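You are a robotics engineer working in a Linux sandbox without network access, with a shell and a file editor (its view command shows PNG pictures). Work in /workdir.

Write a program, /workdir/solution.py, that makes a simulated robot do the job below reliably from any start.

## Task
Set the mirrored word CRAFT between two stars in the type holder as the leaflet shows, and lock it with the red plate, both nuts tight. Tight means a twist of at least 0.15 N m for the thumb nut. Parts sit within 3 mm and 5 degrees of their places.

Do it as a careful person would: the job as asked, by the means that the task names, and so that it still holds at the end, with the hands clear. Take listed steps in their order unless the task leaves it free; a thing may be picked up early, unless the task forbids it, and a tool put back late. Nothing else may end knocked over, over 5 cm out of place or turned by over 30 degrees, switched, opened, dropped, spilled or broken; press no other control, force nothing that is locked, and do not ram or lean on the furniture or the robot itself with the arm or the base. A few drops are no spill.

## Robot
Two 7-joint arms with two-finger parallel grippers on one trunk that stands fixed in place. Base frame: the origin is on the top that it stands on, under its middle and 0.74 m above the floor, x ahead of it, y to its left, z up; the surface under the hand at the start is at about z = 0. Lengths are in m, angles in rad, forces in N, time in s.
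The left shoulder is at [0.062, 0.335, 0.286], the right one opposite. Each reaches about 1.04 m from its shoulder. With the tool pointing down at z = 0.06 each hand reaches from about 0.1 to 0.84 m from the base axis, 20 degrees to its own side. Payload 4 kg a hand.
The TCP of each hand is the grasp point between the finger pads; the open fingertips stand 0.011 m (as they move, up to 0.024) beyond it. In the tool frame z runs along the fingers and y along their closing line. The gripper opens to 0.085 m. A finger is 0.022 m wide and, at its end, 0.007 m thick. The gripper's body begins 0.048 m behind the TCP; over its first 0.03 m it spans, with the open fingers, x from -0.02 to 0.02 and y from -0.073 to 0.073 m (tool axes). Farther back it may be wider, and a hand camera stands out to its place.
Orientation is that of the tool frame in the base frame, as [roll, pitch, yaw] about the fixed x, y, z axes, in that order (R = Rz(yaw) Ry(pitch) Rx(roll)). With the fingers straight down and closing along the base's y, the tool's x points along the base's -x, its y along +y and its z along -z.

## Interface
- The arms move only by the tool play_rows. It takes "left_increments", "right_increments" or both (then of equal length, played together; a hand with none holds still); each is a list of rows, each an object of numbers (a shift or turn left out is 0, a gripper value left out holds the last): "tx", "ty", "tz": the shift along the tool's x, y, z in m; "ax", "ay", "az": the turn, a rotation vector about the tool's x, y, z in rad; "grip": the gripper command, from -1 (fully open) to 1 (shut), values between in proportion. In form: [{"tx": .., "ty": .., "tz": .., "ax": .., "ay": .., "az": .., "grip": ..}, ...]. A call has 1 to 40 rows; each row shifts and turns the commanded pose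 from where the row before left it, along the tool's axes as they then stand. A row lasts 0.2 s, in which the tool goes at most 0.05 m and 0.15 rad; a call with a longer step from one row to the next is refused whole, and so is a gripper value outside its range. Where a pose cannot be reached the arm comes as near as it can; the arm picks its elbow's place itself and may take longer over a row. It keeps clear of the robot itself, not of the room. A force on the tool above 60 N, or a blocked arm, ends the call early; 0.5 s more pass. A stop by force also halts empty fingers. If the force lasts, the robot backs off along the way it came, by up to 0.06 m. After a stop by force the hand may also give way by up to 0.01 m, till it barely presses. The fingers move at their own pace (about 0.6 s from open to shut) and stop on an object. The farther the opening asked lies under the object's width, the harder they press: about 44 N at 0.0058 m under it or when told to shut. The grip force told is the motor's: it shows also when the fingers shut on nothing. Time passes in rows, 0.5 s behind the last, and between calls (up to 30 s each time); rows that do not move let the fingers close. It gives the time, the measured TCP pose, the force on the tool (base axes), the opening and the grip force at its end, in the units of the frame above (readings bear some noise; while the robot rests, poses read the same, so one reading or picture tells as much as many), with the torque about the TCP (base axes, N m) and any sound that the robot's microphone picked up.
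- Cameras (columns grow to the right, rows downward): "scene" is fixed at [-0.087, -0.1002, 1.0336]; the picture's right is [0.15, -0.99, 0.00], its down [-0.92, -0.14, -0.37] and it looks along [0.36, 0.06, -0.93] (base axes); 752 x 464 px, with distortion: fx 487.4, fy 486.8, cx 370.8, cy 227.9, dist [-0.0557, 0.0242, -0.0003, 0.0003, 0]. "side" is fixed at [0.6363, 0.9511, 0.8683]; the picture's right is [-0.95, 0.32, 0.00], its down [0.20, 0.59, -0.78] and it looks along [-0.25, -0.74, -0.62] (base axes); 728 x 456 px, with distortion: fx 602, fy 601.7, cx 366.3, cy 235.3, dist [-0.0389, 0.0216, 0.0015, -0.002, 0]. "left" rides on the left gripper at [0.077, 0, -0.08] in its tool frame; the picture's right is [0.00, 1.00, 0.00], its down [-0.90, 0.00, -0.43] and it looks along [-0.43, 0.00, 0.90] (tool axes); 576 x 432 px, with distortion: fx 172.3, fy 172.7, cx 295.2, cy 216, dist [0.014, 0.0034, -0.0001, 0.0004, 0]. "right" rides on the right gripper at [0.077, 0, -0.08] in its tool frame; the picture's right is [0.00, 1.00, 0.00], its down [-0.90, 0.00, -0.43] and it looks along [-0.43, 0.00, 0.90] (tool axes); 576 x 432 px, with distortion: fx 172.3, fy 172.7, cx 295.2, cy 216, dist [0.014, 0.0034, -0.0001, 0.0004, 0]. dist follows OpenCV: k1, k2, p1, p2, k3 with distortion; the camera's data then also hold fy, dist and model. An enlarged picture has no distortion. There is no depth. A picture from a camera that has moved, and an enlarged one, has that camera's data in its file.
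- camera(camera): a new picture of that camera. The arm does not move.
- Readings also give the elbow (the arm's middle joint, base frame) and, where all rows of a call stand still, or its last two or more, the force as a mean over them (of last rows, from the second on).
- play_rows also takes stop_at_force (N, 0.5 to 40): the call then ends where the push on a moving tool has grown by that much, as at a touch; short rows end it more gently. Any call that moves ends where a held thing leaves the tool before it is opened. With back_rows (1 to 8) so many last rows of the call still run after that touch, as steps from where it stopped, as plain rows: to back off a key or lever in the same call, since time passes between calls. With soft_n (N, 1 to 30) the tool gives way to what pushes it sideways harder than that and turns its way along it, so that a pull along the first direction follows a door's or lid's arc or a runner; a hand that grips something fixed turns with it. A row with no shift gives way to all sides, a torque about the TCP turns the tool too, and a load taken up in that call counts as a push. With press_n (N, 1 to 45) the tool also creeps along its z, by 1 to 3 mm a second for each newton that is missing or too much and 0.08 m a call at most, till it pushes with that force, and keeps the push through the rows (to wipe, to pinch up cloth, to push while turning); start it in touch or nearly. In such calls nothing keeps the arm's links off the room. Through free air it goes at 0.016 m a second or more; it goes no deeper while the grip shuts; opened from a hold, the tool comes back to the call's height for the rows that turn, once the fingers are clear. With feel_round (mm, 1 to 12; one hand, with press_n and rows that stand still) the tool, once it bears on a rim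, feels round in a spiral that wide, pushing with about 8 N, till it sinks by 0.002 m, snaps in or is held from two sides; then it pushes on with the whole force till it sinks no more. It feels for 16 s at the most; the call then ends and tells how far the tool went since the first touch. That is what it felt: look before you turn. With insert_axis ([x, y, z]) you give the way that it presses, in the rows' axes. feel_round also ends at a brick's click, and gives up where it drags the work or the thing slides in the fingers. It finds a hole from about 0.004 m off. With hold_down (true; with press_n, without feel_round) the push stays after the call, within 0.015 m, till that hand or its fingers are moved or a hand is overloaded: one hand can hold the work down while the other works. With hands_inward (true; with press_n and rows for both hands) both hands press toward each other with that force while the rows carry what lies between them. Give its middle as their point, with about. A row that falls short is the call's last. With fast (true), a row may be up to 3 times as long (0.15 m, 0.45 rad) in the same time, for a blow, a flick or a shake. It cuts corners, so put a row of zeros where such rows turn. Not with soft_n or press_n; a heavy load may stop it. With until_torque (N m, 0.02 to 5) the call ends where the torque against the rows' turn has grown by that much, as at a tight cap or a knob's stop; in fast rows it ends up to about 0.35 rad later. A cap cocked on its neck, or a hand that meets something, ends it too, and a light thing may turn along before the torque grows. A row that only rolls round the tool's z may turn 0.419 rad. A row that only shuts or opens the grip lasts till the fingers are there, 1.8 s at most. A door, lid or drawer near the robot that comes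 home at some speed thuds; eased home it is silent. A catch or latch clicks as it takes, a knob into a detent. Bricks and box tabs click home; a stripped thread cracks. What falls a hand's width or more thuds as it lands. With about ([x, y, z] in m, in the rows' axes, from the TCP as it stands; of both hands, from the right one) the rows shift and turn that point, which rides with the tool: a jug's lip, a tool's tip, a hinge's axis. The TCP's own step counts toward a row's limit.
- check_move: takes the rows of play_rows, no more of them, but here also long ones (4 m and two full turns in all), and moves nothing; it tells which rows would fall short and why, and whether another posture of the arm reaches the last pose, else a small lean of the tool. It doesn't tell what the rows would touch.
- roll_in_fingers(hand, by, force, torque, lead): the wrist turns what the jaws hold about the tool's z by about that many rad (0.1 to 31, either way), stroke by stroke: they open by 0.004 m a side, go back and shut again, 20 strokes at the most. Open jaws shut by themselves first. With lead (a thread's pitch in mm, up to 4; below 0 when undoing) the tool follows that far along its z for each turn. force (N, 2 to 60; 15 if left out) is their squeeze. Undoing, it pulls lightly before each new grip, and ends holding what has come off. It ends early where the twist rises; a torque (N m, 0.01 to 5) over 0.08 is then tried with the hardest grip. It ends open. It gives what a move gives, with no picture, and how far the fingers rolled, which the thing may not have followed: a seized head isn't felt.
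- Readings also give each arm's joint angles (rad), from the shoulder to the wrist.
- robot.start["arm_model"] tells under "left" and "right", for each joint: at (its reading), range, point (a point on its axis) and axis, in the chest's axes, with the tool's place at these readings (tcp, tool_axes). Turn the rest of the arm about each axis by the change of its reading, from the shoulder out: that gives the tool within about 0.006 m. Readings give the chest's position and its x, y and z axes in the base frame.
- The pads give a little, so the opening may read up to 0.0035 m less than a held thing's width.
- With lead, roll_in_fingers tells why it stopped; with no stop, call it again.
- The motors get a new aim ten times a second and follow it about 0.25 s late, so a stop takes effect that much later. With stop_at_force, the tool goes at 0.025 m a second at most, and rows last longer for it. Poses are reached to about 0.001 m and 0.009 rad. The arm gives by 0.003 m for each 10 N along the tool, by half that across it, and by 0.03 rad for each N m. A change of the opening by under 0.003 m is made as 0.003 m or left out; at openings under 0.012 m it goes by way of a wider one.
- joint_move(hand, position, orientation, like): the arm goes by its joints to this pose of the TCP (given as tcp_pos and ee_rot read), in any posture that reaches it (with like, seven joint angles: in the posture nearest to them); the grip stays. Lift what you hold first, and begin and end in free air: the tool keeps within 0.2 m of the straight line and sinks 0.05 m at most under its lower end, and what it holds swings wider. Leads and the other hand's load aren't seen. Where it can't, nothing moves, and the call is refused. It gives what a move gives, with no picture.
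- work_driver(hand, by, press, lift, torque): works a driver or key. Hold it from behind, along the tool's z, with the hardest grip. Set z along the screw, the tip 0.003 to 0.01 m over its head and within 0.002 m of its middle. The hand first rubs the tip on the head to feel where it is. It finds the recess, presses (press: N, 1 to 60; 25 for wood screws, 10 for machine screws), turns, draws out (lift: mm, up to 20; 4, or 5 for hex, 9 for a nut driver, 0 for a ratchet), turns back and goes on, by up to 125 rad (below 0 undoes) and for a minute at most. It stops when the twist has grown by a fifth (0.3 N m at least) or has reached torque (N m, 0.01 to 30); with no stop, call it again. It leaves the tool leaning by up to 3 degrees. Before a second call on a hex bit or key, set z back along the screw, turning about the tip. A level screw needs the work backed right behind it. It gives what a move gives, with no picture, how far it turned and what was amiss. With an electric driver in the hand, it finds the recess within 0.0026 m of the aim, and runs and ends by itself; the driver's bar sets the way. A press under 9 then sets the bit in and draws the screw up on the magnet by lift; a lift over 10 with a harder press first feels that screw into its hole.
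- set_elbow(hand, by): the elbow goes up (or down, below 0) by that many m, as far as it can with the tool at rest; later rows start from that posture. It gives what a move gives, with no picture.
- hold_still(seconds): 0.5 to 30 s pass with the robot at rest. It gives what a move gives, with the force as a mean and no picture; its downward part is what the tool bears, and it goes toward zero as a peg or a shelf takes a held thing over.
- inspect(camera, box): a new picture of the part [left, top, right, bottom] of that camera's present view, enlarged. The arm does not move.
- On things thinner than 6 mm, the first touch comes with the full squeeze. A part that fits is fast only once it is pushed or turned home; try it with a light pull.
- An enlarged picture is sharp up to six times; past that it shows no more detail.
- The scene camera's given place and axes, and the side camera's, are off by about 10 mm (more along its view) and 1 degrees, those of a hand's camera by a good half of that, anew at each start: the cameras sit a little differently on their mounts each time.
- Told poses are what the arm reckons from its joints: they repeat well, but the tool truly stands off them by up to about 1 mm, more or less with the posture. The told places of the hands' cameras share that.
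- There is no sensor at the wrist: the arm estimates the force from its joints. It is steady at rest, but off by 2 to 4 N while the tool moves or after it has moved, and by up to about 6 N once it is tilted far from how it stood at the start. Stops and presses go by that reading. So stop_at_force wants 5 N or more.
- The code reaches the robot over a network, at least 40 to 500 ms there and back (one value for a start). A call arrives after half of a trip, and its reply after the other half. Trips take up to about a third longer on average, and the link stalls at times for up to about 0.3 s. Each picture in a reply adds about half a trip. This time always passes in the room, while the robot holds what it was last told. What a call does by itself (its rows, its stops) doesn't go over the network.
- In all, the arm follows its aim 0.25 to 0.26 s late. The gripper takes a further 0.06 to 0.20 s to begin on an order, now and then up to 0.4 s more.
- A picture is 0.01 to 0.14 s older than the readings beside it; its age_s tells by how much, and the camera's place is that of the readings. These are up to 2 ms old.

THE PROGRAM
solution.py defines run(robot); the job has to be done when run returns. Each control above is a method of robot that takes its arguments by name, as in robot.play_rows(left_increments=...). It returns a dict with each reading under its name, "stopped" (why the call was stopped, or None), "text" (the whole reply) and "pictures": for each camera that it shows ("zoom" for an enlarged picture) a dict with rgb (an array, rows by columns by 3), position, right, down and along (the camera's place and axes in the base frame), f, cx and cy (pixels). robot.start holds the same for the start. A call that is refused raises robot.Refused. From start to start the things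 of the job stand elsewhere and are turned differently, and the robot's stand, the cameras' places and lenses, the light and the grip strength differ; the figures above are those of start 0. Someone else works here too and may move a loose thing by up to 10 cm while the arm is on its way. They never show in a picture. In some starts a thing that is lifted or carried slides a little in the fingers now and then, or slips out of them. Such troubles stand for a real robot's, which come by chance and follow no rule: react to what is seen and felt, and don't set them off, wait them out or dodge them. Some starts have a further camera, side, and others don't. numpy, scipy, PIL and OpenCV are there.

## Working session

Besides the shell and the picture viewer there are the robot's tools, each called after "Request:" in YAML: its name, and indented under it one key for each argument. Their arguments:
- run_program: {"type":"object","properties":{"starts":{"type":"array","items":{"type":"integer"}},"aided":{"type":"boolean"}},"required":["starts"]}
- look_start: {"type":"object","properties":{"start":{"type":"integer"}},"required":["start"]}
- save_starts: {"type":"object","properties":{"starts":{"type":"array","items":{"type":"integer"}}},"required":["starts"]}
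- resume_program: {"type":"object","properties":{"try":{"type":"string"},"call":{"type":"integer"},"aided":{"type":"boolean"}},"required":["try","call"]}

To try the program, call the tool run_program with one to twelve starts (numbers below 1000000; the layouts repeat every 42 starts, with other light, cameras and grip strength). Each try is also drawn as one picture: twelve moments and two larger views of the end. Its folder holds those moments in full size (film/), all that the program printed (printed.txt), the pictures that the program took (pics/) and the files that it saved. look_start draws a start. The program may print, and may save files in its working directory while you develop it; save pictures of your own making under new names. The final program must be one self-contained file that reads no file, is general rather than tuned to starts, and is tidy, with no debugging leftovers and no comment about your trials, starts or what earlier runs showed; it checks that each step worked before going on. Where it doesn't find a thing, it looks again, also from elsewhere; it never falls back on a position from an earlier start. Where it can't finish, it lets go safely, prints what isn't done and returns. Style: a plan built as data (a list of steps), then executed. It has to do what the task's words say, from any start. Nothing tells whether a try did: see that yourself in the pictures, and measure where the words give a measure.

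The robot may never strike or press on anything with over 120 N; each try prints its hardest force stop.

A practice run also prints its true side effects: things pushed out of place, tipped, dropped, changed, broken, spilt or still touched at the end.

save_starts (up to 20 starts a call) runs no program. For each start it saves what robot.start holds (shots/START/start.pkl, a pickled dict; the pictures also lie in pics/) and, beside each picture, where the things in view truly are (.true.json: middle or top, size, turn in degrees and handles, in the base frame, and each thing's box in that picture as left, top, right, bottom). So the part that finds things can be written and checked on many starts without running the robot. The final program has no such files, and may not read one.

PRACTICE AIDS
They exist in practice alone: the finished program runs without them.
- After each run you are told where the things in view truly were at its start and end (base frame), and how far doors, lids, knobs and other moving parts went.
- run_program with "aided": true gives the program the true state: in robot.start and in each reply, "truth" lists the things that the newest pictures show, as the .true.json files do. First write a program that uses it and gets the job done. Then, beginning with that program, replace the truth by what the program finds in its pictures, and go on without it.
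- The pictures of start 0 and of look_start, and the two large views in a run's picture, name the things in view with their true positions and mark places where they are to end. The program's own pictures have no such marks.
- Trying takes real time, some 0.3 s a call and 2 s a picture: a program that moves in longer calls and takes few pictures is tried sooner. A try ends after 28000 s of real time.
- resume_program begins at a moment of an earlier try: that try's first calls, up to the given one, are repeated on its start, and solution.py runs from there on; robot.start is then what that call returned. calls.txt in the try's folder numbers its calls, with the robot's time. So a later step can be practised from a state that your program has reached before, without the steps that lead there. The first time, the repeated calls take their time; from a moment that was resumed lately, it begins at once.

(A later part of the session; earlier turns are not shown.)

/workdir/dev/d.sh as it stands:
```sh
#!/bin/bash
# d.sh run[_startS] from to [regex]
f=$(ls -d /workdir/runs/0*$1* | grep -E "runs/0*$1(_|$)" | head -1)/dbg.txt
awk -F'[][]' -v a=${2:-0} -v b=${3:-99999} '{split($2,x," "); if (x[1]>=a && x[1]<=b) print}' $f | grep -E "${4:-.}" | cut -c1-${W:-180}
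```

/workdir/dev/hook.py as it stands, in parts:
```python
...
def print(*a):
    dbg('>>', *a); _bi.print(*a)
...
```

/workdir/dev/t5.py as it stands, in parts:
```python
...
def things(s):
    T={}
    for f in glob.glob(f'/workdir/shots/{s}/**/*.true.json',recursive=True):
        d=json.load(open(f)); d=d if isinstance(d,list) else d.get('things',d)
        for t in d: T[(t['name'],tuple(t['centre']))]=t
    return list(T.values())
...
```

```bash
cd /workdir/dev; W=220 ./d.sh 22_start1 0 200 | head -150; python3 -c "
import sys; sys.path.insert(0,'.')
from t5 import *
for t in things(1): print(t['name'],t['centre'],t['yaw'])"
```

```text
[  0   0   0.0] STEP 0 at call 0
[  1   0   0.8] straight False (415.5 627.1 320.0|180.0) err [-0.10 -0.20 0.10|-0.0 -0.0 -0.0] F [0.8, 0.5, 0.8] 
[  2   0   1.9] straight False (374.9 31.3 320.0|-180.0) err [-0.30 -0.10 -0.60|-2.0 0.0 0.0] F [-1.0, 0.2, -2.5] 
[  3   1   1.9] find_leaflet 0.82 (633.2 240.1 0.0|-105.2) 
[  4   2   1.9] find_leaflet 0.52 (628.5 230.7 0.0|-103.4) 
[  5   3   1.9] find_leaflet 0.37 (623.2 230.0 0.0|-103.1) 
[  6   4   1.9] find_leaflet 0.33 (442.3 -22.7 0.0|-90.0) 
[  8   4  14.0] travel right (283.8 -612.0 200.0|-51.6) err [-0.72 0.43 2.00|3.6 -2.0 6.0] j [-0.06  0.41  1.15  1.97 -0.43  1.04  0.5 ] (4.8s)
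[ 10   4  17.6] travel left (440.0 170.0 320.0|91.7) err [-0.70 -0.02 -0.40|0.4 5.0 -1.0] j [ 0.21  0.27 -0.25  1.51  0.07  1.37 -2.07] 
[ 11   5  17.6] find_leaflet 0.75 (628.1 219.0 0.0|-105.2) 
[ 11   5  17.6] search plate 0.88 (429.5 -86.4 12.0|-90.7) 
[ 12   6  17.6] search plate 0.92 (429.5 -86.4 12.0|-89.7) 
[ 12   6  17.6] fit sup 0.90 n [(108, 108)] (429.1 -90.5 10.4|-90.0) d[4.09 -0.38 -1.61|4.6 -0.8 -5.6] 
[ 12   6  17.6] search holder 0.77 (356.1 -227.5 0.0|92.2) 
[ 13   7  17.6] search holder 0.76 (354.6 -229.0 0.0|91.5) 
[ 13   7  17.6] fit sup 0.34 n [(54, 92)] (355.2 -227.9 -1.6|90.0) d[1.10 -0.63 -1.62|0.4 -24.2 -26.4] 
[ 13   7  17.6] search holder 0.48 (212.8 258.0 0.0|-127.9) 
[ 13   7  17.6] spots small thing 9 
[ 13   7  17.6] spots nut 1 
[ 14   8  17.6] recognise T 1.52 (244.2 139.6 0.0|65.1) 
[ 15   9  17.6] recognise F 1.40 (102.4 122.7 0.0|-166.0) 
[ 16  10  17.6] recognise small thing 1.30 (392.4 364.7 0.0|-0.0) 
[ 17  11  17.6] recognise * 1.54 (467.5 257.7 0.0|-18.7) 
[ 18  12  17.6] recognise K 1.47 (322.7 306.0 0.0|-92.2) 
[ 19  13  17.6] recognise C 1.44 (172.1 354.9 0.0|-73.9) 
[ 20  14  17.6] recognise small thing 1.30 (235.0 411.0 0.0|-0.0) 
[ 21  15  17.6] recognise small thing 1.30 (349.6 -8.8 0.0|-0.0) 
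[ 22  16  17.6] recognise small thing 1.30 (351.3 -65.7 0.0|-0.0) 
[ 23  17  17.6] recognise nut 1.82 (254.0 94.2 0.0|-0.0) 
[ 23  17  17.6] scan KNOWN leaflet(628.1 219.0 0.0|-105.2) plate(429.1 -90.5 12.0|-90.0) plate rest(429.1 -90.5 0.0|-90.0) T(244.2 139.6 0.0|65.1) F(102.4 122.7 0.0|-166.0) small thing(392.4 364.7 0.0|-0.0) *(467.5 257.7
[ 25  17  39.8] travel left (283.8 612.0 200.0|51.6) err [0.42 0.20 0.30|-1.6 -5.0 -0.0] j [-0.9   0.26  0.01  1.94 -0.    0.95  0.01] 
[ 27  17  43.2] travel right (440.0 -170.0 320.0|-91.7) err [-0.98 0.73 1.00|-1.6 5.0 1.0] j [ 1.31  0.6   1.56  1.55 -0.6   1.58 -1.36] 
[ 28  18  43.2] find_leaflet 0.14 (398.9 -87.1 0.0|-51.4) 
[ 28  18  43.2] search holder 0.65 (338.4 136.6 0.0|-86.8) 
[ 29  19  43.2] search holder 0.58 (338.7 132.1 0.0|-86.8) 
[ 29  19  43.2] fit sup 0.61 n [(89, 92)] (336.0 142.6 -5.6|-87.9) d[-10.54 -2.09 -5.57|10.2 34.4 -18.7] 
[ 29  19  43.2] search holder 0.53 (455.8 33.5 0.0|87.7) 
[ 29  19  43.2] spots small thing 5 
[ 29  19  43.2] spots nut 1 
[ 30  20  43.2] recognise K 1.40 (322.1 293.4 0.0|-91.2) 
[ 31  21  43.2] recognise small thing 1.30 (352.4 -78.3 0.0|-0.0) 
[ 32  22  43.2] recognise small thing 1.30 (392.3 334.7 0.0|-0.0) 
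[ 33  23  43.2] recognise small thing 1.30 (348.2 -21.1 0.0|-0.0) 
[ 34  24  43.2] recognise small thing 1.30 (185.0 -151.1 0.0|-0.0) 
[ 34  24  43.2] scan KNOWN leaflet(628.1 219.0 0.0|-105.2) plate(429.1 -90.5 12.0|-90.0) plate rest(429.1 -90.5 0.0|-90.0) T(244.2 139.6 0.0|65.1) F(102.4 122.7 0.0|-166.0) *(467.5 257.7 0.0|-18.7) K(322.7 306.0 0.0|-92.
[ 36  24  57.9] travel right (283.8 -612.0 200.0|-51.6) err [-0.19 0.08 1.00|1.6 1.0 -1.0] j [-0.06  0.4   1.13  1.97 -0.42  1.03  0.49] 
[ 38  24  61.9] travel left (580.0 100.0 320.0|91.7) err [-0.34 1.29 0.70|-0.4 2.0 -2.0] j [ 0.39  0.65 -0.05  0.89  0.03  1.6  -2.03] 
[ 39  25  61.9] find_leaflet 0.25 (677.6 51.3 0.0|-103.1) 
[ 39  25  61.9] search holder 0.63 (325.0 152.2 0.0|-80.9) 
[ 40  26  61.9] search holder 0.61 (323.5 152.0 0.0|-80.2) 
[ 40  26  61.9] fit sup 0.35 n [(67, 96)] (326.9 152.8 2.3|-79.8) d[-0.31 3.49 2.32|5.3 -6.2 7.9] 
[ 40  26  61.9] search holder 0.54 (456.0 -339.4 0.0|90.0) 
[ 40  26  61.9] spots small thing 6 
[ 40  26  61.9] spots nut 2 
[ 41  27  61.9] recognise small thing 1.30 (353.5 -8.1 0.0|-0.0) 
[ 42  28  61.9] recognise small thing 1.30 (186.5 -145.2 0.0|-0.0) 
[ 42  28  61.9] scan KNOWN leaflet(628.1 219.0 0.0|-105.2) plate(429.1 -90.5 12.0|-90.0) plate rest(429.1 -90.5 0.0|-90.0) T(244.2 139.6 0.0|65.1) F(102.4 122.7 0.0|-166.0) *(467.5 257.7 0.0|-18.7) K(322.7 306.0 0.0|-92.
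[ 44  28  73.4] travel left (283.8 612.0 200.0|51.6) err [-0.70 0.07 0.10|-4.6 -0.0 1.0] j [-0.9   0.25  0.01  1.94 -0.01  0.95  0.02] 
[ 46  28  78.2] travel right (580.0 -100.0 320.0|-91.7) err [1.00 -0.13 0.30|0.6 2.0 4.0] j [ 0.87  0.86  1.32  0.93 -0.85  1.82 -1.55] 
[ 47  29  78.2] find_leaflet 0.13 (164.9 119.4 0.0|6.6) 
[ 47  29  78.2] search holder 0.72 (365.0 -241.4 0.0|92.1) 
[ 48  30  78.2] search holder 0.70 (363.3 -238.5 0.0|92.1) 
[ 48  30  78.2] fit sup 0.29 n [(41, 87)] (365.2 -236.6 1.7|92.2) d[1.77 -1.95 1.71|-1.4 -5.5 1.9] 
[ 48  30  78.2] search holder 0.56 (255.5 -10.2 0.0|139.1) 
[ 49  31  78.2] search holder 0.52 (237.0 -25.6 0.0|131.7) 
[ 49  31  78.2] fit sup 0.30 n [(42, 92)] (234.2 -23.8 -1.7|131.6) d[3.16 0.87 -1.70|8.2 -6.8 -1.6] 
[ 49  31  78.2] spots small thing 5 
[ 49  31  78.2] spots nut 2 
[ 50  32  78.2] recognise small thing 1.30 (359.1 -75.3 0.0|-0.0) 
[ 51  33  78.2] recognise small thing 1.30 (354.9 -21.1 0.0|-0.0) 
[ 52  34  78.2] recognise nut 1.48 (187.2 -148.0 0.0|0.0) 
[ 52  34  78.2] scan KNOWN leaflet(628.1 219.0 0.0|-105.2) plate(429.1 -90.5 12.0|-90.0) plate rest(429.1 -90.5 0.0|-90.0) T(244.2 139.6 0.0|65.1) F(102.4 122.7 0.0|-166.0) *(467.5 257.7 0.0|-18.7) K(322.7 306.0 0.0|-92.
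[ 54  34  92.5] travel right (283.8 -612.0 200.0|-51.6) err [1.24 -1.08 0.70|-3.6 -2.0 -5.0] j [-0.05  0.41  1.15  1.97 -0.43  1.04  0.49] (3.1s)
[ 56  34  97.2] travel left (300.0 0.0 320.0|-0.0) err [1.20 -1.10 0.30|0.4 -2.0 -5.0] j [ 0.47  0.3  -0.64  1.52  0.18  1.38 -1.12] 
[ 57  35  97.2] find_leaflet 0.21 (346.7 296.7 0.0|-20.0) 
[ 57  35  97.2] search holder 0.76 (345.5 -234.1 0.0|91.4) 
[ 58  36  97.2] search holder 0.78 (349.9 -233.9 0.0|92.8) 
[ 58  36  97.2] fit sup 0.23 n [(44, 92)] (351.3 -232.8 4.0|93.0) d[1.01 -1.41 3.99|4.4 -5.0 3.5] 
[ 58  36  97.2] search holder 0.54 (202.7 242.9 0.0|81.3) 
[ 58  36  97.2] spots small thing 11 
[ 58  36  97.2] spots nut 2 
[ 59  37  97.2] recognise L 1.86 (383.6 361.1 0.0|-86.7) 
[ 60  38  97.2] recognise * 1.40 (220.4 421.0 0.0|160.5) 
[ 61  39  97.2] recognise small thing 1.30 (363.7 490.1 0.0|-0.0) 
[ 62  40  97.2] recognise small thing 1.30 (234.9 456.5 0.0|-0.0) 
[ 63  41  97.2] recognise small thing 1.30 (342.7 -71.0 0.0|-0.0) 
[ 64  42  97.2] recognise small thing 1.30 (339.4 -14.0 0.0|-0.0) 
[ 64  42  97.2] scan KNOWN leaflet(628.1 219.0 0.0|-105.2) plate(429.1 -90.5 12.0|-90.0) plate rest(429.1 -90.5 0.0|-90.0) T(244.2 139.6 0.0|65.1) F(102.4 122.7 0.0|-166.0) *(467.5 257.7 0.0|-18.7) K(322.7 306.0 0.0|-92.
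[ 66  42 114.7] travel left (283.8 612.0 200.0|51.6) err [0.60 1.72 0.00|1.6 3.0 1.0] j [-0.89  0.25  0.01  1.95 -0.    0.94  0.  ] (3.0s)
[ 68  42 118.8] travel right (300.0 0.0 320.0|-0.0) err [0.40 0.20 -0.10|-1.6 2.0 2.0] j [ 1.57  0.29  0.85  1.56 -0.22  1.39 -0.7 ] 
[ 69  43 118.8] find_leaflet 0.22 (350.3 295.2 0.0|-20.0) 
[ 69  43 118.8] search holder 0.74 (348.9 -227.7 0.0|92.1) 
[ 70  44 118.8] search holder 0.76 (346.0 -229.3 0.0|91.4) 
[ 70  44 118.8] fit sup 0.34 n [(50, 92)] (346.3 -227.1 2.3|91.2) d[2.17 -0.36 2.26|8.7 0.0 -3.7] 
[ 70  44 118.8] search holder 0.57 (207.9 239.3 0.0|82.0) 
[ 71  45 118.8] search holder 0.52 (204.9 239.7 0.0|81.3) 
[ 71  45 118.8] fit sup 0.41 n [(50, 92)] (207.1 238.6 2.8|81.4) d[-0.82 -2.27 2.78|-4.0 -13.6 1.6] 
[ 71  45 118.8] spots small thing 11 
[ 71  45 118.8] spots nut 2 
[ 72  46 118.8] recognise R 1.35 (363.2 502.6 0.0|-141.1) 
[ 73  47 118.8] recognise small thing 1.30 (240.3 452.8 0.0|-0.0) 
[ 74  48 118.8] recognise small thing 1.30 (343.9 -63.5 0.0|-0.0) 
[ 75  49 118.8] recognise small thing 1.30 (341.1 -9.5 0.0|-0.0) 
[ 75  49 118.8] scan KNOWN leaflet(628.1 219.0 0.0|-105.2) plate(429.1 -90.5 12.0|-90.0) plate rest(429.1 -90.5 0.0|-90.0) T(244.2 139.6 0.0|65.1) F(102.4 122.7 0.0|-166.0) *(467.5 257.7 0.0|-18.7) K(322.7 306.0 0.0|-92.
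[ 77  49 133.8] travel right (283.8 -612.0 200.0|-51.6) err [0.47 -0.42 1.90|3.6 -3.0 -1.0] j [-0.06  0.41  1.13  1.97 -0.43  1.04  0.49] 
[ 79  49 139.1] travel left (420.0 20.0 320.0|-80.2) err [-0.01 -0.51 0.20|1.6 2.0 -0.0] j [ 0.27  0.49 -0.74  1.29  0.33  1.47  0.42] (3.1s)
[ 80  50 139.1] find_leaflet 0.20 (762.6 220.2 0.0|-111.7) 
[ 80  50 139.1] search holder 0.69 (329.3 152.5 0.0|-86.3) 
[ 81  51 139.1] search holder 0.64 (330.8 152.6 0.0|-87.0) 
[ 81  51 139.1] fit sup 1.00 n [(92, 92)] (328.5 156.1 -1.3|-87.3) d[-3.70 -2.09 -1.33|-12.8 -1.9 -5.7] 
[ 81  51 139.1] spots small thing 8 
[ 81  51 139.1] spots nut 2 
[ 82  52 139.1] recognise A 1.43 (225.1 484.3 0.0|-157.5) 
[ 82  52 139.1] scan KNOWN leaflet(628.1 219.0 0.0|-105.2) plate(429.1 -90.5 12.0|-90.0) plate rest(429.1 -90.5 0.0|-90.0) T(244.2 139.6 0.0|65.1) F(102.4 122.7 0.0|-166.0) *(467.5 257.7 0.0|-18.7) K(322.7 306.0 0.0|-92.
[ 82  52 139.1] >> Done: find the parts
[ 82  52 139.1] STEP 1 at call 82
[ 82  52 139.1] choose * (467.5 257.7 0.0|-18.7) right final True q [0.72 0.96 0.04 1.86 0.  ] goal (-57.0 0.0 12.0|-0.0) 
[ 84  52 148.7] travel left (283.8 612.0 200.0|51.6) err [-0.43 -1.03 -0.50|1.6 3.0 -6.0] j [-0.91  0.25 -0.    1.95  0.    0.94 -0.  ] (3.2s)
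[ 86  52 154.1] travel right (218.0 189.7 85.0|-17.4) err [-0.11 0.25 0.00|1.6 3.0 2.0] j [ 1.72  0.9   0.82  1.48 -0.7   1.08 -1.05] (3.1s)
[ 87  53 154.1] search T 0.86 (242.8 148.5 0.0|65.1) 
[ 87  53 154.1] fit sup 1.00 n [(22, 22)] (236.2 146.7 -16.0|65.0) d[-4.46 5.24 -15.97|2.8 0.4 -2.4] 
[ 89  53 157.7] travel right (229.6 102.4 220.0|68.6) err [-0.06 0.55 -0.40|1.6 7.0 -2.1] j [ 1.57  0.47  0.56  1.59 -0.27  1.15  0.26] 
[ 90  54 157.7] search T 0.93 (236.3 142.7 0.0|65.1) 
[ 90  54 157.7] fit sup 1.00 n [(22, 22)] (235.0 141.1 -14.0|64.9) d[-2.05 0.51 -14.03|-3.2 0.8 -3.1] 
[ 92  54 159.7] travel right (216.1 67.9 80.0|68.6) err [-0.23 -0.01 0.00|1.6 0.0 1.0] j [ 1.51  0.61  0.46  1.9  -0.41  0.72  0.38] 
[ 93  55 159.7] search T 0.81 (235.0 141.1 0.0|65.1) 
[ 93  55 159.7] fit sup 1.00 n [(22, 22)] (233.6 141.5 -13.5|65.1) d[-0.27 1.42 -13.51|0.7 -0.6 -1.0] 
[ 95  55 161.1] travel right (244.2 139.6 80.0|68.6) err [0.20 0.22 0.80|-0.6 -4.0 -0.0] j [ 1.48  0.75  0.47  1.62 -0.41  0.88  0.35] 
[ 96  56 161.1] search T 0.84 (238.6 147.7 0.0|65.1) 
[ 96  56 161.1] fit sup 0.50 n [(22, 22)] (234.6 141.4 -13.7|65.2) d[-7.41 1.02 -13.70|-2.5 -12.4 2.4] 
[ 96  56 161.1] >> Setback in 'set block 1, *': block T is no longer where it was
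[ 97  56 162.2] straight False (244.5 139.7 90.0|68.6) err [0.35 0.08 -0.20|-1.0 -0.0 1.0] F [-0.5, -0.1, -3.0] 
[ 97  56 162.2] choose * (467.5 257.7 0.0|-18.7) right final True q [0.72 0.96 0.04 1.86 0.  ] goal (-57.0 0.0 12.0|-0.0) 
[ 99  56 165.7] travel right (297.0 344.2 85.0|-18.7) err [0.13 0.54 -0.30|-3.6 2.0 2.9] j [ 1.35  1.29  0.75  0.39 -0.71  1.57 -1.42] 
[100  57 165.7] search K 0.81 (324.0 314.9 0.0|-91.2) 
[100  57 165.7] fit sup 1.00 n [(32, 32)] (317.8 313.7 -16.9|-92.5) d[1.28 -6.19 -16.88|-5.0 1.8 -21.4] 
[102  57 169.3] travel right (306.6 256.5 220.0|67.2) err [-0.34 0.61 0.60|-1.6 2.0 -2.1] j [ 1.38  0.91  0.62  0.8  -0.47  1.54  0.22] (3.5s)
[103  58 169.3] search K 0.94 (316.4 310.0 0.0|-91.2) 
[103  58 169.3] fit sup 1.00 n [(32, 32)] (315.5 309.2 -12.0|-92.4) d[0.91 -0.91 -12.04|0.2 -0.3 -21.3] 
[105  58 171.1] travel right (292.2 222.4 80.0|67.2) err [0.60 -0.29 -0.90|-0.4 3.0 -2.2] j [ 1.45  0.94  0.58  1.23 -0.52  1.11  0.34] 
[106  59 171.1] search K 0.83 (314.8 307.1 0.0|-93.7) 
[106  59 171.1] fit sup 1.00 n [(32, 32)] (314.6 308.1 -13.7|-92.5) d[-1.01 -0.34 -13.72|0.7 -0.5 21.3] 
[108  59 173.4] travel right (322.1 293.4 80.0|67.2) err [-0.16 -1.86 -0.20|-0.4 3.0 -0.2] j [ 1.35  1.12  0.56  0.78 -0.51  1.33  0.22] 
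[109  60 173.4] search K 0.84 (318.6 314.6 0.0|-93.7) 
[109  60 173.4] fit sup 0.82 n [(32, 32)] (315.0 307.9 -15.6|-92.5) d[6.89 -3.20 -15.63|-5.4 12.6 22.1] 
[111  60 177.6] travel right (375.8 311.0 85.0|153.1) err [0.36 -1.12 0.50|3.6 2.0 -1.2] j [ 1.16  1.26  0.33  0.38 -0.31  1.52  1.63] 
[112  61 177.6] search K 0.87 (319.4 309.0 0.0|-91.2) 
[112  61 177.6] fit sup 1.00 n [(32, 32)] (320.8 304.7 -14.5|-92.6) d[4.26 1.53 -14.54|4.1 5.6 -24.8] 
[112  61 177.6] calibrate right [4.33 2.75 -14.96|-6.7 -4.7 9.5] (14.2s)
[113  61 179.1] grip 36.0 -> 36.1 
type holder [0.336, 0.094, 0.019] -88.0
star type block [0.465, 0.26, 0.014] -19.0
letter t type block [0.239, 0.143, 0.014] 65.0
letter f type block [0.093, 0.126, 0.014] -167.0
letter a type block [0.234, 0.483, 0.014] -158.0
letter r type block [0.37, 0.52, 0.014] -140.0
letter c type block [0.167, 0.362, 0.014] -74.0
star type block [0.224, 0.433, 0.014] 160.0
keeper plate [0.423, -0.087, 0.015] -91.0
thumb nut [0.248, 0.097, 0.006] 110.0
thumb nut [0.173, -0.146, 0.006] -68.0
plate rest [0.423, -0.087, 0.006] -91.0
leaflet [0.642, 0.215, 0.133] -105.0
letter l type block [0.39, 0.37, 0.014] -87.0
letter k type block [0.32, 0.31, 0.014] -93.0
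```

View /workdir/runs/022_start2/film.png

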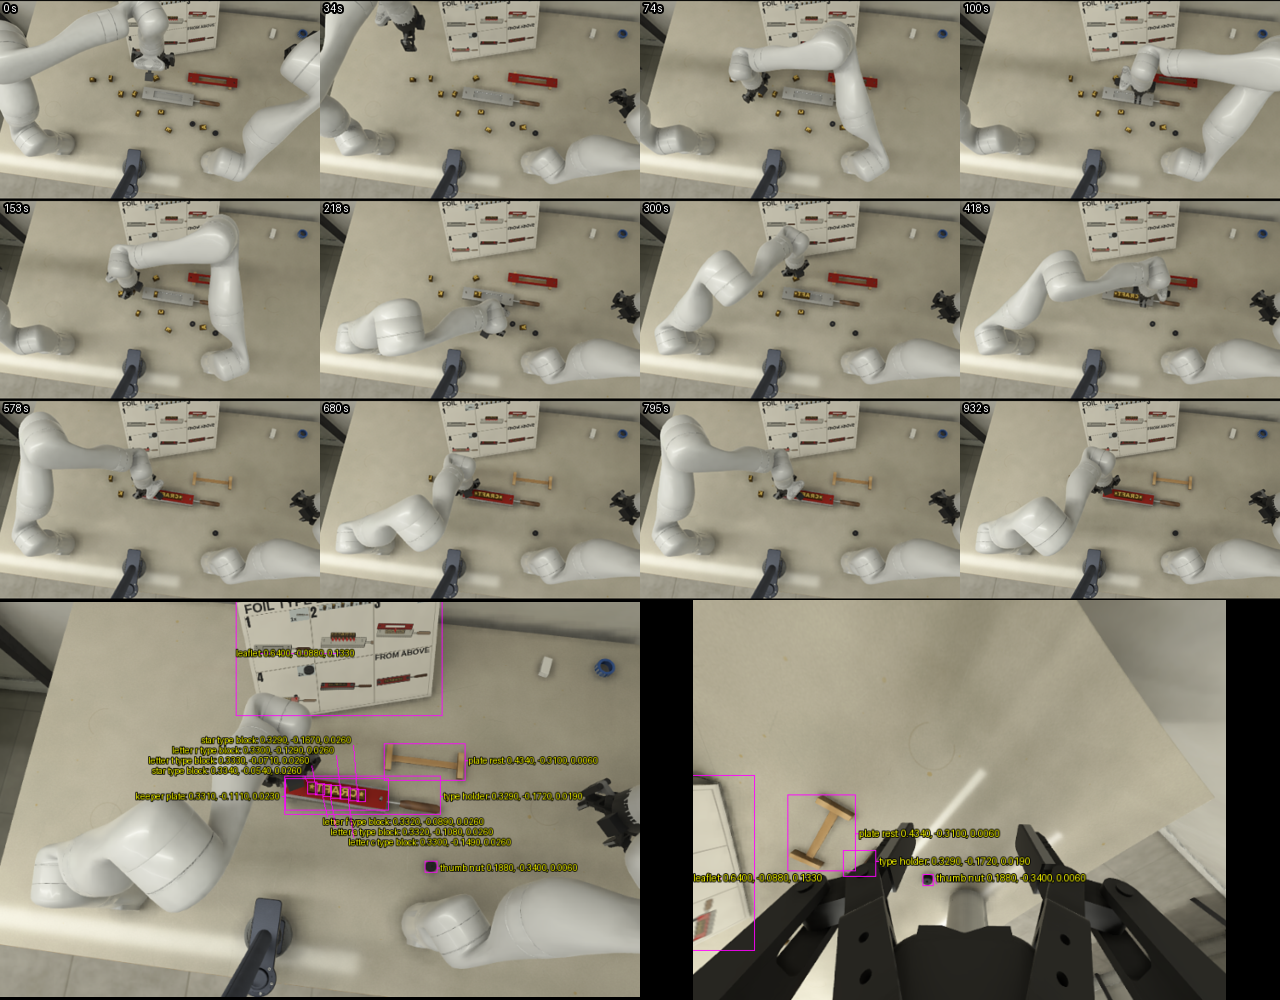

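```bash
cd /workdir/dev; W=230 ./d.sh 22_start2 0 400 'calibrate|fit sup|measure_load|lower_onto|>>|choose' | head -150
```

```text
[ 12   6  23.2] fit sup 0.88 n [(106, 108)] (421.2 -319.7 3.5|-91.8) d[16.20 0.25 -8.48|-1.1 2.0 -5.3] 
[ 13   7  23.2] fit sup 0.83 n [(90, 91)] (322.7 -108.2 -4.0|-93.1) d[6.21 -1.48 -3.99|7.7 -26.7 -6.4] 
[ 30  20  47.8] >> Done: find the parts
[ 30  20  47.8] choose * (376.7 256.8 0.0|-172.4) right final True q [ 0.66  1.08  0.04 -0.95  0.  ] goal (-57.0 0.0 12.0|-0.0) 
[ 33  21  63.0] fit sup 1.00 n [(32, 32)] (322.1 107.4 -1.7|-93.5) d[0.33 -0.83 -1.70|-4.9 -2.2 -9.8] 
[ 36  22  68.2] fit sup 1.00 n [(32, 32)] (322.1 113.7 2.9|-93.6) d[-0.45 -0.13 2.92|-2.1 0.5 -10.6] 
[ 39  23  71.2] fit sup 1.00 n [(32, 32)] (322.5 114.1 1.5|-93.7) d[0.08 -0.28 1.53|-4.8 -4.4 -11.6] 
[ 42  24  73.7] fit sup 0.82 n [(32, 32)] (320.9 113.8 -1.0|-93.6) d[0.47 -0.41 -1.03|-7.7 10.9 -10.0] 
[ 45  25  78.4] fit sup 1.00 n [(32, 32)] (315.3 113.2 -0.3|-93.8) d[0.34 0.08 -0.32|2.5 8.2 -14.0] 
[ 45  25  78.4] calibrate right [-0.34 4.76 3.65|6.5 2.9 -13.0] (14.6s)
[ 58  29 100.5] fit sup 0.14 n [(12, 35), (6, 40), (6, 19)] (322.0 -108.9 -1.3|-91.6) d[0.65 -0.67 -1.26|-0.4 -1.0 26.2] 
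[ 58  29 100.5] fit sup 0.28 n [(18, 35), (13, 40), (8, 19)] (319.1 -108.6 -1.6|-93.0) d[0.59 -3.55 -1.57|0.4 -1.3 1.1] 
[ 58  29 100.5] fit sup 0.20 n [(9, 37), (12, 40), (5, 18)] (319.5 -103.9 -1.3|-92.7) d[1.80 -3.40 -1.30|0.2 -0.3 6.3] 
[ 58  29 100.5] fit sup 0.18 n [(9, 31), (10, 40), (4, 17)] (318.9 -114.6 -1.2|-92.9) d[0.56 -3.47 -1.20|0.1 -0.3 3.3] 
[ 62  31 109.0] fit sup 1.00 n [(82, 82)] (331.1 -110.4 -1.8|-92.5) d[-1.30 -2.29 -1.83|-27.6 -10.1 -2.4] 
[ 67  34 119.8] fit sup 0.93 n [(35, 35), (40, 40), (19, 19)] (331.2 -109.5 -1.2|-92.6) d[-0.90 0.04 -1.18|0.6 -1.7 -0.7] 
[ 68  35 119.8] fit sup 0.10 n [(6, 28)] (329.3 -148.4 104.6|-93.2) d[0.60 -0.21 -0.00|0.3 -0.0 0.7] 
[ 68  35 119.8] fit sup 1.00 n [(28, 28)] (329.1 -149.9 97.3|-93.0) d[2.07 -0.35 -7.34|0.4 12.3 2.8] 
[ 68  35 119.8] measure_load hold [2.62 0.39 -43.33|-19.2 -5.0 3137.2] w 22.0 
[ 72  35 129.7] lower_onto left 0.72 load in holder [0.29 -0.01 0.71|-1.5 -5.7 0.4] F [1.4, -0.1, -0.4] (6.2s)
[ 80  38 136.7] fit sup 0.72 n [(28, 28), (40, 40), (37, 37)] (331.4 -109.7 -1.2|-92.6) d[0.20 0.15 -0.01|0.4 -1.1 -0.5] 
[ 80  38 136.7] fit sup 0.78 n [(28, 28), (40, 40), (37, 37)] (331.4 -109.7 -1.2|-92.6) d[0.18 0.15 -0.01|0.3 -1.5 -0.4] 
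[ 80  38 136.7] fit sup 1.00 n [(20, 20), (0, 0), (0, 0)] (333.7 -53.0 10.8|-93.1) d[0.23 -0.19 0.00|0.0 0.0 -8.7] 
[ 80  38 136.7] >> Done: set block 1, *
[ 80  38 136.7] choose T (321.0 42.6 0.0|69.8) right final True q [0.46 0.96 0.04 0.26 0.  ] goal (-40.0 0.0 12.0|-0.0) 
[ 93  42 159.2] fit sup 0.55 n [(13, 13), (40, 40), (35, 35)] (331.5 -109.6 -1.3|-92.6) d[-0.11 0.10 -0.11|0.4 -1.6 -0.1] 
[ 93  42 159.2] fit sup 0.45 n [(13, 13), (40, 40), (35, 35)] (331.5 -109.2 -1.3|-92.6) d[-0.46 0.10 -0.08|0.6 -2.0 -0.1] 
[ 93  42 159.2] fit sup 0.36 n [(15, 15), (40, 40), (26, 33)] (331.6 -106.3 -1.3|-92.6) d[2.55 0.09 -0.15|0.3 -1.0 0.0] 
[ 93  42 159.2] fit sup 0.00 n [(13, 13), (39, 39), (25, 37)] (331.2 -115.7 -1.3|-92.6) d[0.00 0.09 -0.11|0.5 -1.1 -0.1] 
[ 93  42 159.2] fit sup 1.00 n [(20, 20), (0, 0), (0, 0)] (334.0 -52.6 10.7|-93.0) d[-0.24 0.14 0.00|0.0 0.0 1.2] 
[ 94  43 159.2] fit sup 0.59 n [(19, 21)] (333.0 -66.8 104.2|-92.4) d[0.87 0.15 -0.03|-0.1 1.0 2.6] 
[ 94  43 159.2] fit sup 0.68 n [(22, 23)] (333.2 -65.3 102.2|-92.4) d[-0.63 0.25 -2.04|-0.2 -10.1 2.4] 
[ 94  43 159.2] fit sup 0.68 n [(22, 23)] (333.2 -65.2 102.0|-92.4) d[-1.71 0.26 -2.20|-0.2 -13.0 2.6] 
[ 94  43 159.2] measure_load hold [-2.88 0.26 -38.33|6.4 -8.1 2.4] w 22.0 
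[102  43 173.4] lower_onto left 0.09 load in holder [0.02 0.18 0.09|-0.2 -1.1 0.3] F [-0.3, -0.5, -0.5] (9.9s)
[110  46 179.6] fit sup 0.72 n [(27, 27), (36, 36), (35, 35)] (331.5 -109.4 -1.4|-92.6) d[-0.17 -0.01 -0.12|0.8 -3.1 -0.1] 
[110  46 179.6] fit sup 0.67 n [(29, 29), (36, 36), (35, 35)] (331.5 -109.4 -1.4|-92.6) d[-0.16 -0.01 -0.12|0.7 -2.8 -0.0] 
[110  46 179.6] fit sup 0.22 n [(22, 29), (38, 38), (26, 33)] (331.6 -106.3 -1.2|-92.6) d[2.71 -0.01 0.07|0.3 -1.5 -0.1] 
[110  46 179.6] fit sup 0.72 n [(30, 30), (36, 36), (35, 35)] (331.5 -109.5 -1.4|-92.6) d[-6.12 -0.02 -0.11|0.5 -2.7 -0.1] 
[110  46 179.6] fit sup 1.00 n [(22, 22), (5, 5), (0, 0)] (332.9 -69.8 10.6|-92.7) d[0.38 -0.38 0.00|0.0 0.0 -2.5] 
[110  46 179.6] fit sup 1.00 n [(20, 20), (0, 0), (0, 0)] (334.0 -52.5 10.6|-92.8) d[-0.02 -0.02 0.00|0.0 0.0 4.2] 
[110  46 179.6] >> Done: set block 2, T
[110  46 179.6] choose F (176.1 -128.4 0.0|-24.3) left final True q [ 0.48 -1.32  0.04  0.89  0.  ] goal (-22.5 0.0 12.0|-0.0) 
[115  47 194.1] fit sup 1.00 n [(20, 20)] (343.1 -49.4 -0.5|-93.9) d[-4.51 0.48 -11.10|-2.8 -6.3 -19.2] 
[118  48 199.4] fit sup 1.00 n [(20, 20)] (333.0 -44.6 2.6|-93.7) d[-1.28 -0.82 -8.01|0.2 1.4 -16.3] 
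[121  49 202.3] fit sup 1.00 n [(20, 20)] (333.1 -45.1 6.6|-93.8) d[-0.31 0.23 -3.95|-0.9 0.6 -17.8] 
[124  50 204.9] fit sup 1.00 n [(20, 20)] (331.3 -40.4 -1.8|-93.7) d[-6.38 -4.22 -12.34|6.6 -8.9 -17.0] 
[127  51 209.6] fit sup 1.00 n [(20, 20)] (322.6 -51.9 -0.4|-93.8) d[-1.02 -4.85 -11.00|6.2 -0.2 -17.7] 
[127  51 209.6] calibrate left [4.56 -5.00 -6.57|-1.6 3.7 -13.9] (16.6s)
[140  55 227.1] fit sup 1.00 n [(13, 13), (36, 36), (33, 33)] (331.2 -109.4 -2.6|-92.6) d[0.02 -0.27 -1.23|0.5 -1.6 -0.7] 
[140  55 227.1] fit sup 0.62 n [(22, 22), (5, 5), (0, 0)] (332.6 -70.1 9.4|-92.9) d[0.22 -0.03 0.00|0.0 0.0 -2.4] 
[140  55 227.1] fit sup 0.64 n [(20, 20), (0, 0), (0, 0)] (333.7 -52.7 9.4|-92.6) d[0.29 -0.07 0.00|0.0 0.0 3.9] 
[141  56 227.1] fit sup 0.33 n [(17, 26)] (333.4 -63.6 104.8|-92.3) d[0.65 -0.79 0.00|0.9 -2.0 1.1] 
[141  56 227.1] fit sup 0.78 n [(25, 26)] (333.8 -61.3 100.1|-92.6) d[-1.72 -0.41 -4.71|0.5 -55.7 -3.0] 
[141  56 227.1] measure_load hold [-5.07 -0.44 -40.31|-3.0 -55.7 2.3] w 22.0 
[145  56 238.0] lower_onto left 0.38 load in holder [-0.09 -0.14 0.36|1.7 -1.7 3.8] F [-0.1, 0.3, -0.8] (7.4s)
[153  59 244.7] fit sup 0.94 n [(25, 25), (34, 34), (35, 35)] (331.2 -109.2 -3.1|-92.6) d[-0.21 0.02 -0.47|0.8 -3.2 0.0] 
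[153  59 244.7] fit sup 0.54 n [(22, 22), (3, 3), (0, 0)] (332.6 -68.6 8.9|-92.5) d[-1.20 -0.06 0.00|0.0 0.0 7.8] 
[153  59 244.7] fit sup 0.85 n [(4, 4), (24, 24), (0, 0)] (332.0 -87.0 8.9|-92.4) d[0.30 -0.25 0.00|0.0 0.0 3.7] 
[153  59 244.7] fit sup 0.64 n [(20, 20), (0, 0), (0, 0)] (333.7 -51.7 8.9|-92.1) d[-0.85 -0.04 0.00|0.0 0.0 9.2] 
[153  59 244.7] >> Done: set block 3, F
[153  59 244.7] choose A (204.2 -283.8 0.0|7.2) left final True q [ 0.63 -1.34  0.04  1.47  0.  ] goal (-3.0 0.0 12.0|-0.0) 
[166  63 265.8] fit sup 1.00 n [(15, 15), (36, 36), (35, 35)] (331.3 -109.3 -2.7|-92.7) d[0.03 0.09 0.38|0.4 -1.8 -0.4] 
[166  63 265.8] fit sup 0.69 n [(22, 22), (4, 4), (0, 0)] (332.8 -68.8 9.3|-92.4) d[0.17 0.03 0.00|0.0 0.0 1.1] 
[166  63 265.8] fit sup 1.00 n [(4, 4), (24, 24), (0, 0)] (332.1 -87.1 9.3|-92.3) d[0.06 -0.01 0.00|0.0 0.0 2.6] 
[166  63 265.8] fit sup 0.64 n [(20, 20), (0, 0), (0, 0)] (333.9 -51.9 9.3|-92.1) d[0.14 0.06 0.00|0.0 0.0 0.7] 
[167  64 265.8] fit sup 0.54 n [(20, 31)] (333.1 -66.9 103.1|-92.7) d[0.59 0.28 0.03|-0.3 -3.2 -0.7] 
[167  64 265.8] fit sup 0.80 n [(29, 33)] (333.3 -64.8 99.0|-92.5) d[-1.49 0.29 -4.09|-0.3 -48.0 3.5] 
[167  64 265.8] measure_load hold [-2.29 0.29 -40.91|-1.9 -55.0 4.3] w 22.0 
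[171  64 275.8] lower_onto left 0.31 load in holder [0.13 0.11 0.32|1.8 1.0 3.2] F [-0.9, -0.7, -0.7] (6.5s)
[179  67 282.3] fit sup 0.94 n [(25, 25), (32, 32), (35, 35)] (331.4 -109.2 -3.0|-92.7) d[-0.01 0.06 -0.26|0.3 -3.2 -0.6] 
[179  67 282.3] fit sup 0.62 n [(22, 22), (3, 3), (0, 0)] (332.8 -68.8 9.0|-92.3) d[-0.02 -0.01 0.00|0.0 0.0 3.2] 
[179  67 282.3] fit sup 1.00 n [(0, 0), (28, 28), (0, 0)] (331.4 -107.3 9.0|-92.6) d[1.06 -0.03 0.00|0.0 0.0 2.0] 
[179  67 282.3] fit sup 0.92 n [(4, 4), (24, 24), (0, 0)] (332.2 -87.1 9.0|-92.6) d[0.02 0.04 0.00|0.0 0.0 -4.5] 
[179  67 282.3] fit sup 0.64 n [(20, 20), (0, 0), (0, 0)] (333.9 -51.8 9.0|-92.1) d[-0.07 -0.06 0.00|0.0 0.0 0.4] 
[179  67 282.3] >> Done: set block 4, A
[179  67 282.3] choose R (406.1 -46.6 0.0|31.5) left final True q [ 0.51 -0.82  0.04  1.37  0.  ] goal (18.0 0.0 12.0|-0.0) 
[187  68 299.8] >> Setback in 'set block 5, R': the R slipped out of the fingers
[195  71 308.1] choose R (412.9 -43.0 0.0|28.7) left final True q [ 0.51 -0.81  0.04  1.31  0.  ] goal (18.0 0.0 12.0|-0.0) 
[208  75 331.7] fit sup 1.00 n [(14, 14), (28, 28), (35, 35)] (331.3 -109.6 -2.7|-92.6) d[0.36 -0.05 0.32|0.5 -1.6 0.9] 
[208  75 331.7] fit sup 0.69 n [(22, 22), (5, 5), (0, 0)] (332.8 -69.2 9.3|-92.4) d[0.03 0.02 0.00|0.0 0.0 -3.5] 
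[208  75 331.7] fit sup 1.00 n [(0, 0), (28, 28), (0, 0)] (331.3 -107.6 9.3|-92.5) d[-0.05 -0.05 0.00|0.0 0.0 0.3] 
[208  75 331.7] fit sup 0.69 n [(4, 4), (24, 24), (0, 0)] (332.1 -87.5 9.3|-92.8) d[0.01 -0.03 0.00|0.0 0.0 -4.9] 
[208  75 331.7] fit sup 0.91 n [(20, 20), (0, 0), (0, 0)] (333.8 -52.3 9.3|-92.4) d[0.19 0.01 0.00|0.0 0.0 -5.9] 
[209  76 331.7] fit sup 0.53 n [(26, 45)] (333.7 -67.2 104.2|-92.6) d[1.28 -0.24 0.02|0.1 -3.5 -2.7] 
[209  76 331.7] fit sup 0.70 n [(42, 45)] (334.0 -65.1 99.7|-92.3) d[-0.91 0.03 -4.45|-0.1 -53.4 1.5] 
[209  76 331.7] fit sup 0.72 n [(45, 45)] (334.0 -65.1 99.8|-92.2) d[-2.88 0.45 -4.37|-0.5 -51.2 2.9] 
[209  76 331.7] measure_load hold [-2.59 -0.06 -40.56|-2.2 -49.2 1.1] w 22.0 
[213  76 341.7] lower_onto left -0.31 load in holder [-0.17 -0.08 -0.32|-1.5 -2.2 -0.1] F [-0.4, -0.8, -0.7] (6.1s)
[221  79 348.7] fit sup 0.94 n [(25, 25), (28, 28), (35, 35)] (331.2 -109.2 -3.0|-92.6) d[-0.40 -0.12 -0.37|0.6 -3.2 0.3] 
[221  79 348.7] fit sup 0.62 n [(22, 22), (3, 3), (0, 0)] (332.6 -68.8 9.0|-92.2) d[0.02 -0.02 0.00|0.0 0.0 3.7] 
[221  79 348.7] fit sup 1.00 n [(0, 0), (28, 28), (0, 0)] (331.2 -106.5 9.0|-92.6) d[-0.65 -0.04 0.00|0.0 0.0 -2.5] 
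[221  79 348.7] fit sup 0.92 n [(5, 5), (24, 24), (0, 0)] (331.9 -87.0 9.0|-92.9) d[-0.09 -0.06 0.00|0.0 0.0 -1.9] 
[221  79 348.7] fit sup 0.64 n [(20, 20), (0, 0), (0, 0)] (333.7 -51.8 9.0|-92.1) d[-0.10 0.03 0.00|0.0 0.0 3.7] 
[221  79 348.7] fit sup 1.00 n [(0, 0), (43, 43), (0, 0)] (329.9 -128.1 9.0|-92.5) d[0.95 -0.49 0.00|0.0 0.0 1.6] 
[221  79 348.7] >> Done: set block 5, R
[221  79 348.7] choose C (253.9 -87.2 0.0|-178.0) left final True q [ 0.46 -1.14  0.04 -1.97  0.  ] goal (37.5 0.0 12.0|-0.0) 
[234  83 368.2] fit sup 1.00 n [(14, 14), (28, 28), (34, 34)] (331.1 -109.3 -2.8|-92.6) d[0.07 -0.07 0.23|0.6 -1.7 -0.2] 
[234  83 368.2] fit sup 0.54 n [(22, 22), (5, 5), (0, 0)] (332.5 -68.9 9.2|-92.5) d[0.03 -0.00 0.00|0.0 0.0 -4.9] 
[234  83 368.2] fit sup 1.00 n [(0, 0), (28, 28), (0, 0)] (331.1 -106.8 9.2|-92.7) d[0.15 -0.01 0.00|0.0 0.0 -1.1] 
[234  83 368.2] fit sup 1.00 n [(4, 4), (24, 24), (0, 0)] (331.9 -87.2 9.2|-93.0) d[0.10 0.03 0.00|0.0 0.0 -0.7] 
[234  83 368.2] fit sup 0.64 n [(20, 20), (0, 0), (0, 0)] (333.7 -52.0 9.2|-92.3) d[0.08 0.04 0.00|0.0 0.0 -3.0] 
[234  83 368.2] fit sup 1.00 n [(0, 0), (43, 43), (0, 0)] (329.8 -128.3 9.2|-92.5) d[0.12 -0.01 0.00|0.0 0.0 0.8] 
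[235  84 368.2] fit sup 0.61 n [(29, 31)] (332.5 -66.7 105.1|-92.4) d[0.90 -0.50 -0.04|0.7 0.7 2.7] 
[235  84 368.2] fit sup 0.62 n [(30, 32)] (332.7 -64.6 102.6|-92.3) d[-1.15 -0.40 -2.51|0.6 -1.6 5.0] 
[235  84 368.2] fit sup 0.71 n [(29, 30)] (332.6 -64.6 102.5|-92.3) d[-1.68 0.04 -2.58|0.1 -4.1 4.0] 
[235  84 368.2] measure_load hold [-3.30 -0.47 -37.96|-5.5 -0.1 -0.8] w 22.0 
[239  84 378.4] lower_onto left 0.85 load in holder [-0.23 -0.08 0.84|-1.9 -2.1 -0.1] F [-0.5, 0.6, 0.2] (5.9s)
[247  87 385.6] fit sup 0.94 n [(25, 25), (28, 28), (33, 33)] (331.2 -109.5 -3.1|-92.7) d[0.21 0.09 -0.30|0.5 -3.3 -0.4] 
[247  87 385.6] fit sup 0.69 n [(22, 22), (4, 4), (0, 0)] (332.7 -69.0 8.9|-92.2) d[-0.15 0.01 0.00|0.0 0.0 5.7] 
[247  87 385.6] fit sup 1.00 n [(0, 0), (28, 28), (0, 0)] (331.3 -106.8 8.9|-92.7) d[-0.19 0.06 0.00|0.0 0.0 0.9] 
[247  87 385.6] fit sup 0.92 n [(4, 4), (24, 24), (0, 0)] (332.0 -87.2 8.9|-92.9) d[-0.15 0.02 0.00|0.0 0.0 1.4] 
[247  87 385.6] fit sup 1.00 n [(0, 0), (16, 16), (5, 5)] (329.7 -148.0 8.9|-92.3) d[1.07 0.25 0.00|0.0 0.0 5.3] 
[247  87 385.6] fit sup 1.00 n [(20, 20), (0, 0), (0, 0)] (333.8 -52.1 8.9|-92.5) d[-0.14 -0.02 0.00|0.0 0.0 -2.6] 
[247  87 385.6] fit sup 1.00 n [(0, 0), (43, 43), (0, 0)] (329.9 -128.0 8.9|-92.4) d[-0.52 0.08 0.00|0.0 0.0 2.1] 
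[247  87 385.6] >> Done: set block 6, C
[247  87 385.6] choose * (233.1 16.0 0.0|70.5) left final True q [ 0.36 -1.06  0.04  2.29  0.  ] goal (56.0 0.0 12.0|-0.0) 
[260  91 410.1] fit sup 1.00 n [(14, 14), (27, 27), (33, 33)] (331.2 -109.4 -2.9|-92.6) d[-0.03 0.02 0.18|0.4 -1.7 0.2] 
[260  91 410.1] fit sup 0.54 n [(22, 22), (3, 3), (0, 0)] (332.7 -69.1 9.1|-92.3) d[0.18 0.01 0.00|0.0 0.0 -1.5] 
[260  91 410.1] fit sup 1.00 n [(0, 0), (28, 28), (0, 0)] (331.2 -106.9 9.1|-92.7) d[0.17 -0.04 0.00|0.0 0.0 -0.1] 
[260  91 410.1] fit sup 0.85 n [(4, 4), (24, 24), (0, 0)] (332.0 -87.4 9.1|-93.1) d[0.17 -0.02 0.00|0.0 0.0 -3.3] 
[260  91 410.1] fit sup 1.00 n [(0, 0), (16, 16), (5, 5)] (329.7 -148.1 9.1|-92.3) d[0.10 -0.01 0.00|0.0 0.0 0.4] 
[260  91 410.1] fit sup 0.64 n [(20, 20), (0, 0), (0, 0)] (333.8 -52.2 9.1|-92.3) d[0.20 0.00 0.00|0.0 0.0 2.7] 
[260  91 410.1] fit sup 1.00 n [(0, 0), (43, 43), (0, 0)] (329.9 -128.1 9.1|-92.5) d[0.14 -0.03 0.00|0.0 0.0 -2.0] 
[261  92 410.1] fit sup 0.50 n [(18, 28)] (333.1 -65.2 105.3|-92.5) d[1.19 -0.60 0.01|0.8 -2.0 2.4] 
[261  92 410.1] fit sup 0.71 n [(28, 28)] (333.5 -62.2 99.8|-92.5) d[-1.83 -0.26 -5.53|0.4 -64.0 2.2] 
[261  92 410.1] fit sup 0.70 n [(28, 28)] (333.2 -63.2 101.7|-92.4) d[-2.87 0.46 -3.66|-0.5 -13.7 4.0] 
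[261  92 410.1] measure_load hold [-5.76 -0.27 -41.42|-1.2 -62.0 3.7] w 22.0 
[266  92 421.9] lower_onto left 5.84 load in holder [0.95 -0.08 5.82|-0.5 -3.0 -4.4] F [-0.4, 0.4, 0.2] (7.8s)
[272  95 425.8] fit sup 1.00 n [(19, 19), (29, 29), (33, 33)] (331.4 -109.2 -2.6|-92.6) d[-0.20 0.17 0.28|0.6 -1.7 -0.2] 
[272  95 425.8] fit sup 0.54 n [(22, 22), (3, 3), (0, 0)] (332.8 -69.0 9.4|-92.2) d[0.05 -0.02 0.00|0.0 0.0 0.4] 
[272  95 425.8] fit sup 1.00 n [(0, 0), (28, 28), (0, 0)] (331.4 -106.8 9.4|-92.7) d[0.04 0.02 0.00|0.0 0.0 0.1] 
[272  95 425.8] fit sup 0.85 n [(5, 5), (24, 24), (0, 0)] (332.1 -87.3 9.4|-92.9) d[0.08 -0.01 0.00|0.0 0.0 3.8] 
[272  95 425.8] fit sup 1.00 n [(0, 0), (18, 18), (5, 5)] (329.9 -147.9 9.4|-92.3) d[0.03 0.01 0.00|0.0 0.0 0.1] 
[272  95 425.8] fit sup 0.64 n [(20, 20), (0, 0), (0, 0)] (333.9 -52.1 9.4|-92.2) d[0.07 -0.05 0.00|0.0 0.0 2.4] 
[272  95 425.8] fit sup 1.00 n [(0, 0), (43, 43), (0, 0)] (330.1 -127.9 9.4|-92.5) d[0.04 0.03 0.00|0.0 0.0 0.3] 
[273  96 425.8] fit sup 0.80 n [(28, 28)] (334.5 -59.1 99.7|-92.4) d[0.61 0.29 -0.01|-0.3 -0.3 0.2] 
[273  96 425.8] measure_load hold [-5.14 0.02 -41.39|-1.5 -62.2 3.9] w 22.0 
[277  96 436.2] lower_onto left -0.14 load in holder [-1.09 0.09 -0.07|-1.7 9.8 -2.0] F [-0.5, 2.4, -0.5] (6.6s)
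[284  99 441.3] fit sup 0.92 n [(26, 26), (26, 26), (25, 25)] (331.5 -109.5 -2.9|-92.6) d[0.22 0.11 -0.29|0.3 -2.2 0.3] 
[284  99 441.3] fit sup 1.00 n [(0, 0), (0, 0), (20, 20)] (328.9 -165.8 9.1|-93.5) d[0.42 -0.04 0.00|0.0 0.0 -15.0] 
[284  99 441.3] fit sup 0.54 n [(22, 22), (3, 3), (0, 0)] (332.9 -69.0 9.1|-92.4) d[-0.23 -0.00 0.00|0.0 0.0 -2.4] 
[284  99 441.3] fit sup 1.00 n [(0, 0), (28, 28), (0, 0)] (331.5 -106.7 9.1|-92.6) d[-0.27 -0.01 0.00|0.0 0.0 1.4] 
[284  99 441.3] fit sup 0.92 n [(4, 4), (24, 24), (0, 0)] (332.3 -87.1 9.1|-92.5) d[-0.42 0.02 0.00|0.0 0.0 5.9] 
[284  99 441.3] fit sup 1.00 n [(0, 0), (16, 16), (6, 6)] (330.0 -148.0 9.1|-92.3) d[-0.18 -0.01 0.00|0.0 0.0 -0.2] 
[284  99 441.3] fit sup 0.64 n [(20, 20), (0, 0), (0, 0)] (334.0 -52.0 9.1|-91.8) d[-0.35 -0.01 0.00|0.0 0.0 5.8] 
[284  99 441.3] fit sup 1.00 n [(0, 0), (43, 43), (0, 0)] (330.2 -127.9 9.1|-92.3) d[-0.25 0.00 0.00|0.0 0.0 2.5] 
[284  99 441.3] >> Done: set block 7, *
[284  99 441.3] choose plate (421.2 -319.7 12.0|-91.8) left final True q [ 0.71 -1.03  0.04 -0.57  0.14] goal (0.0 0.0 20.0|-0.0) 
[290 102 448.0] fit sup 0.94 n [(44, 44), (44, 44)] (433.7 -310.4 9.8|-90.9) d[-1.69 0.22 -2.20|-2.2 -2.5 3.4] 
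```

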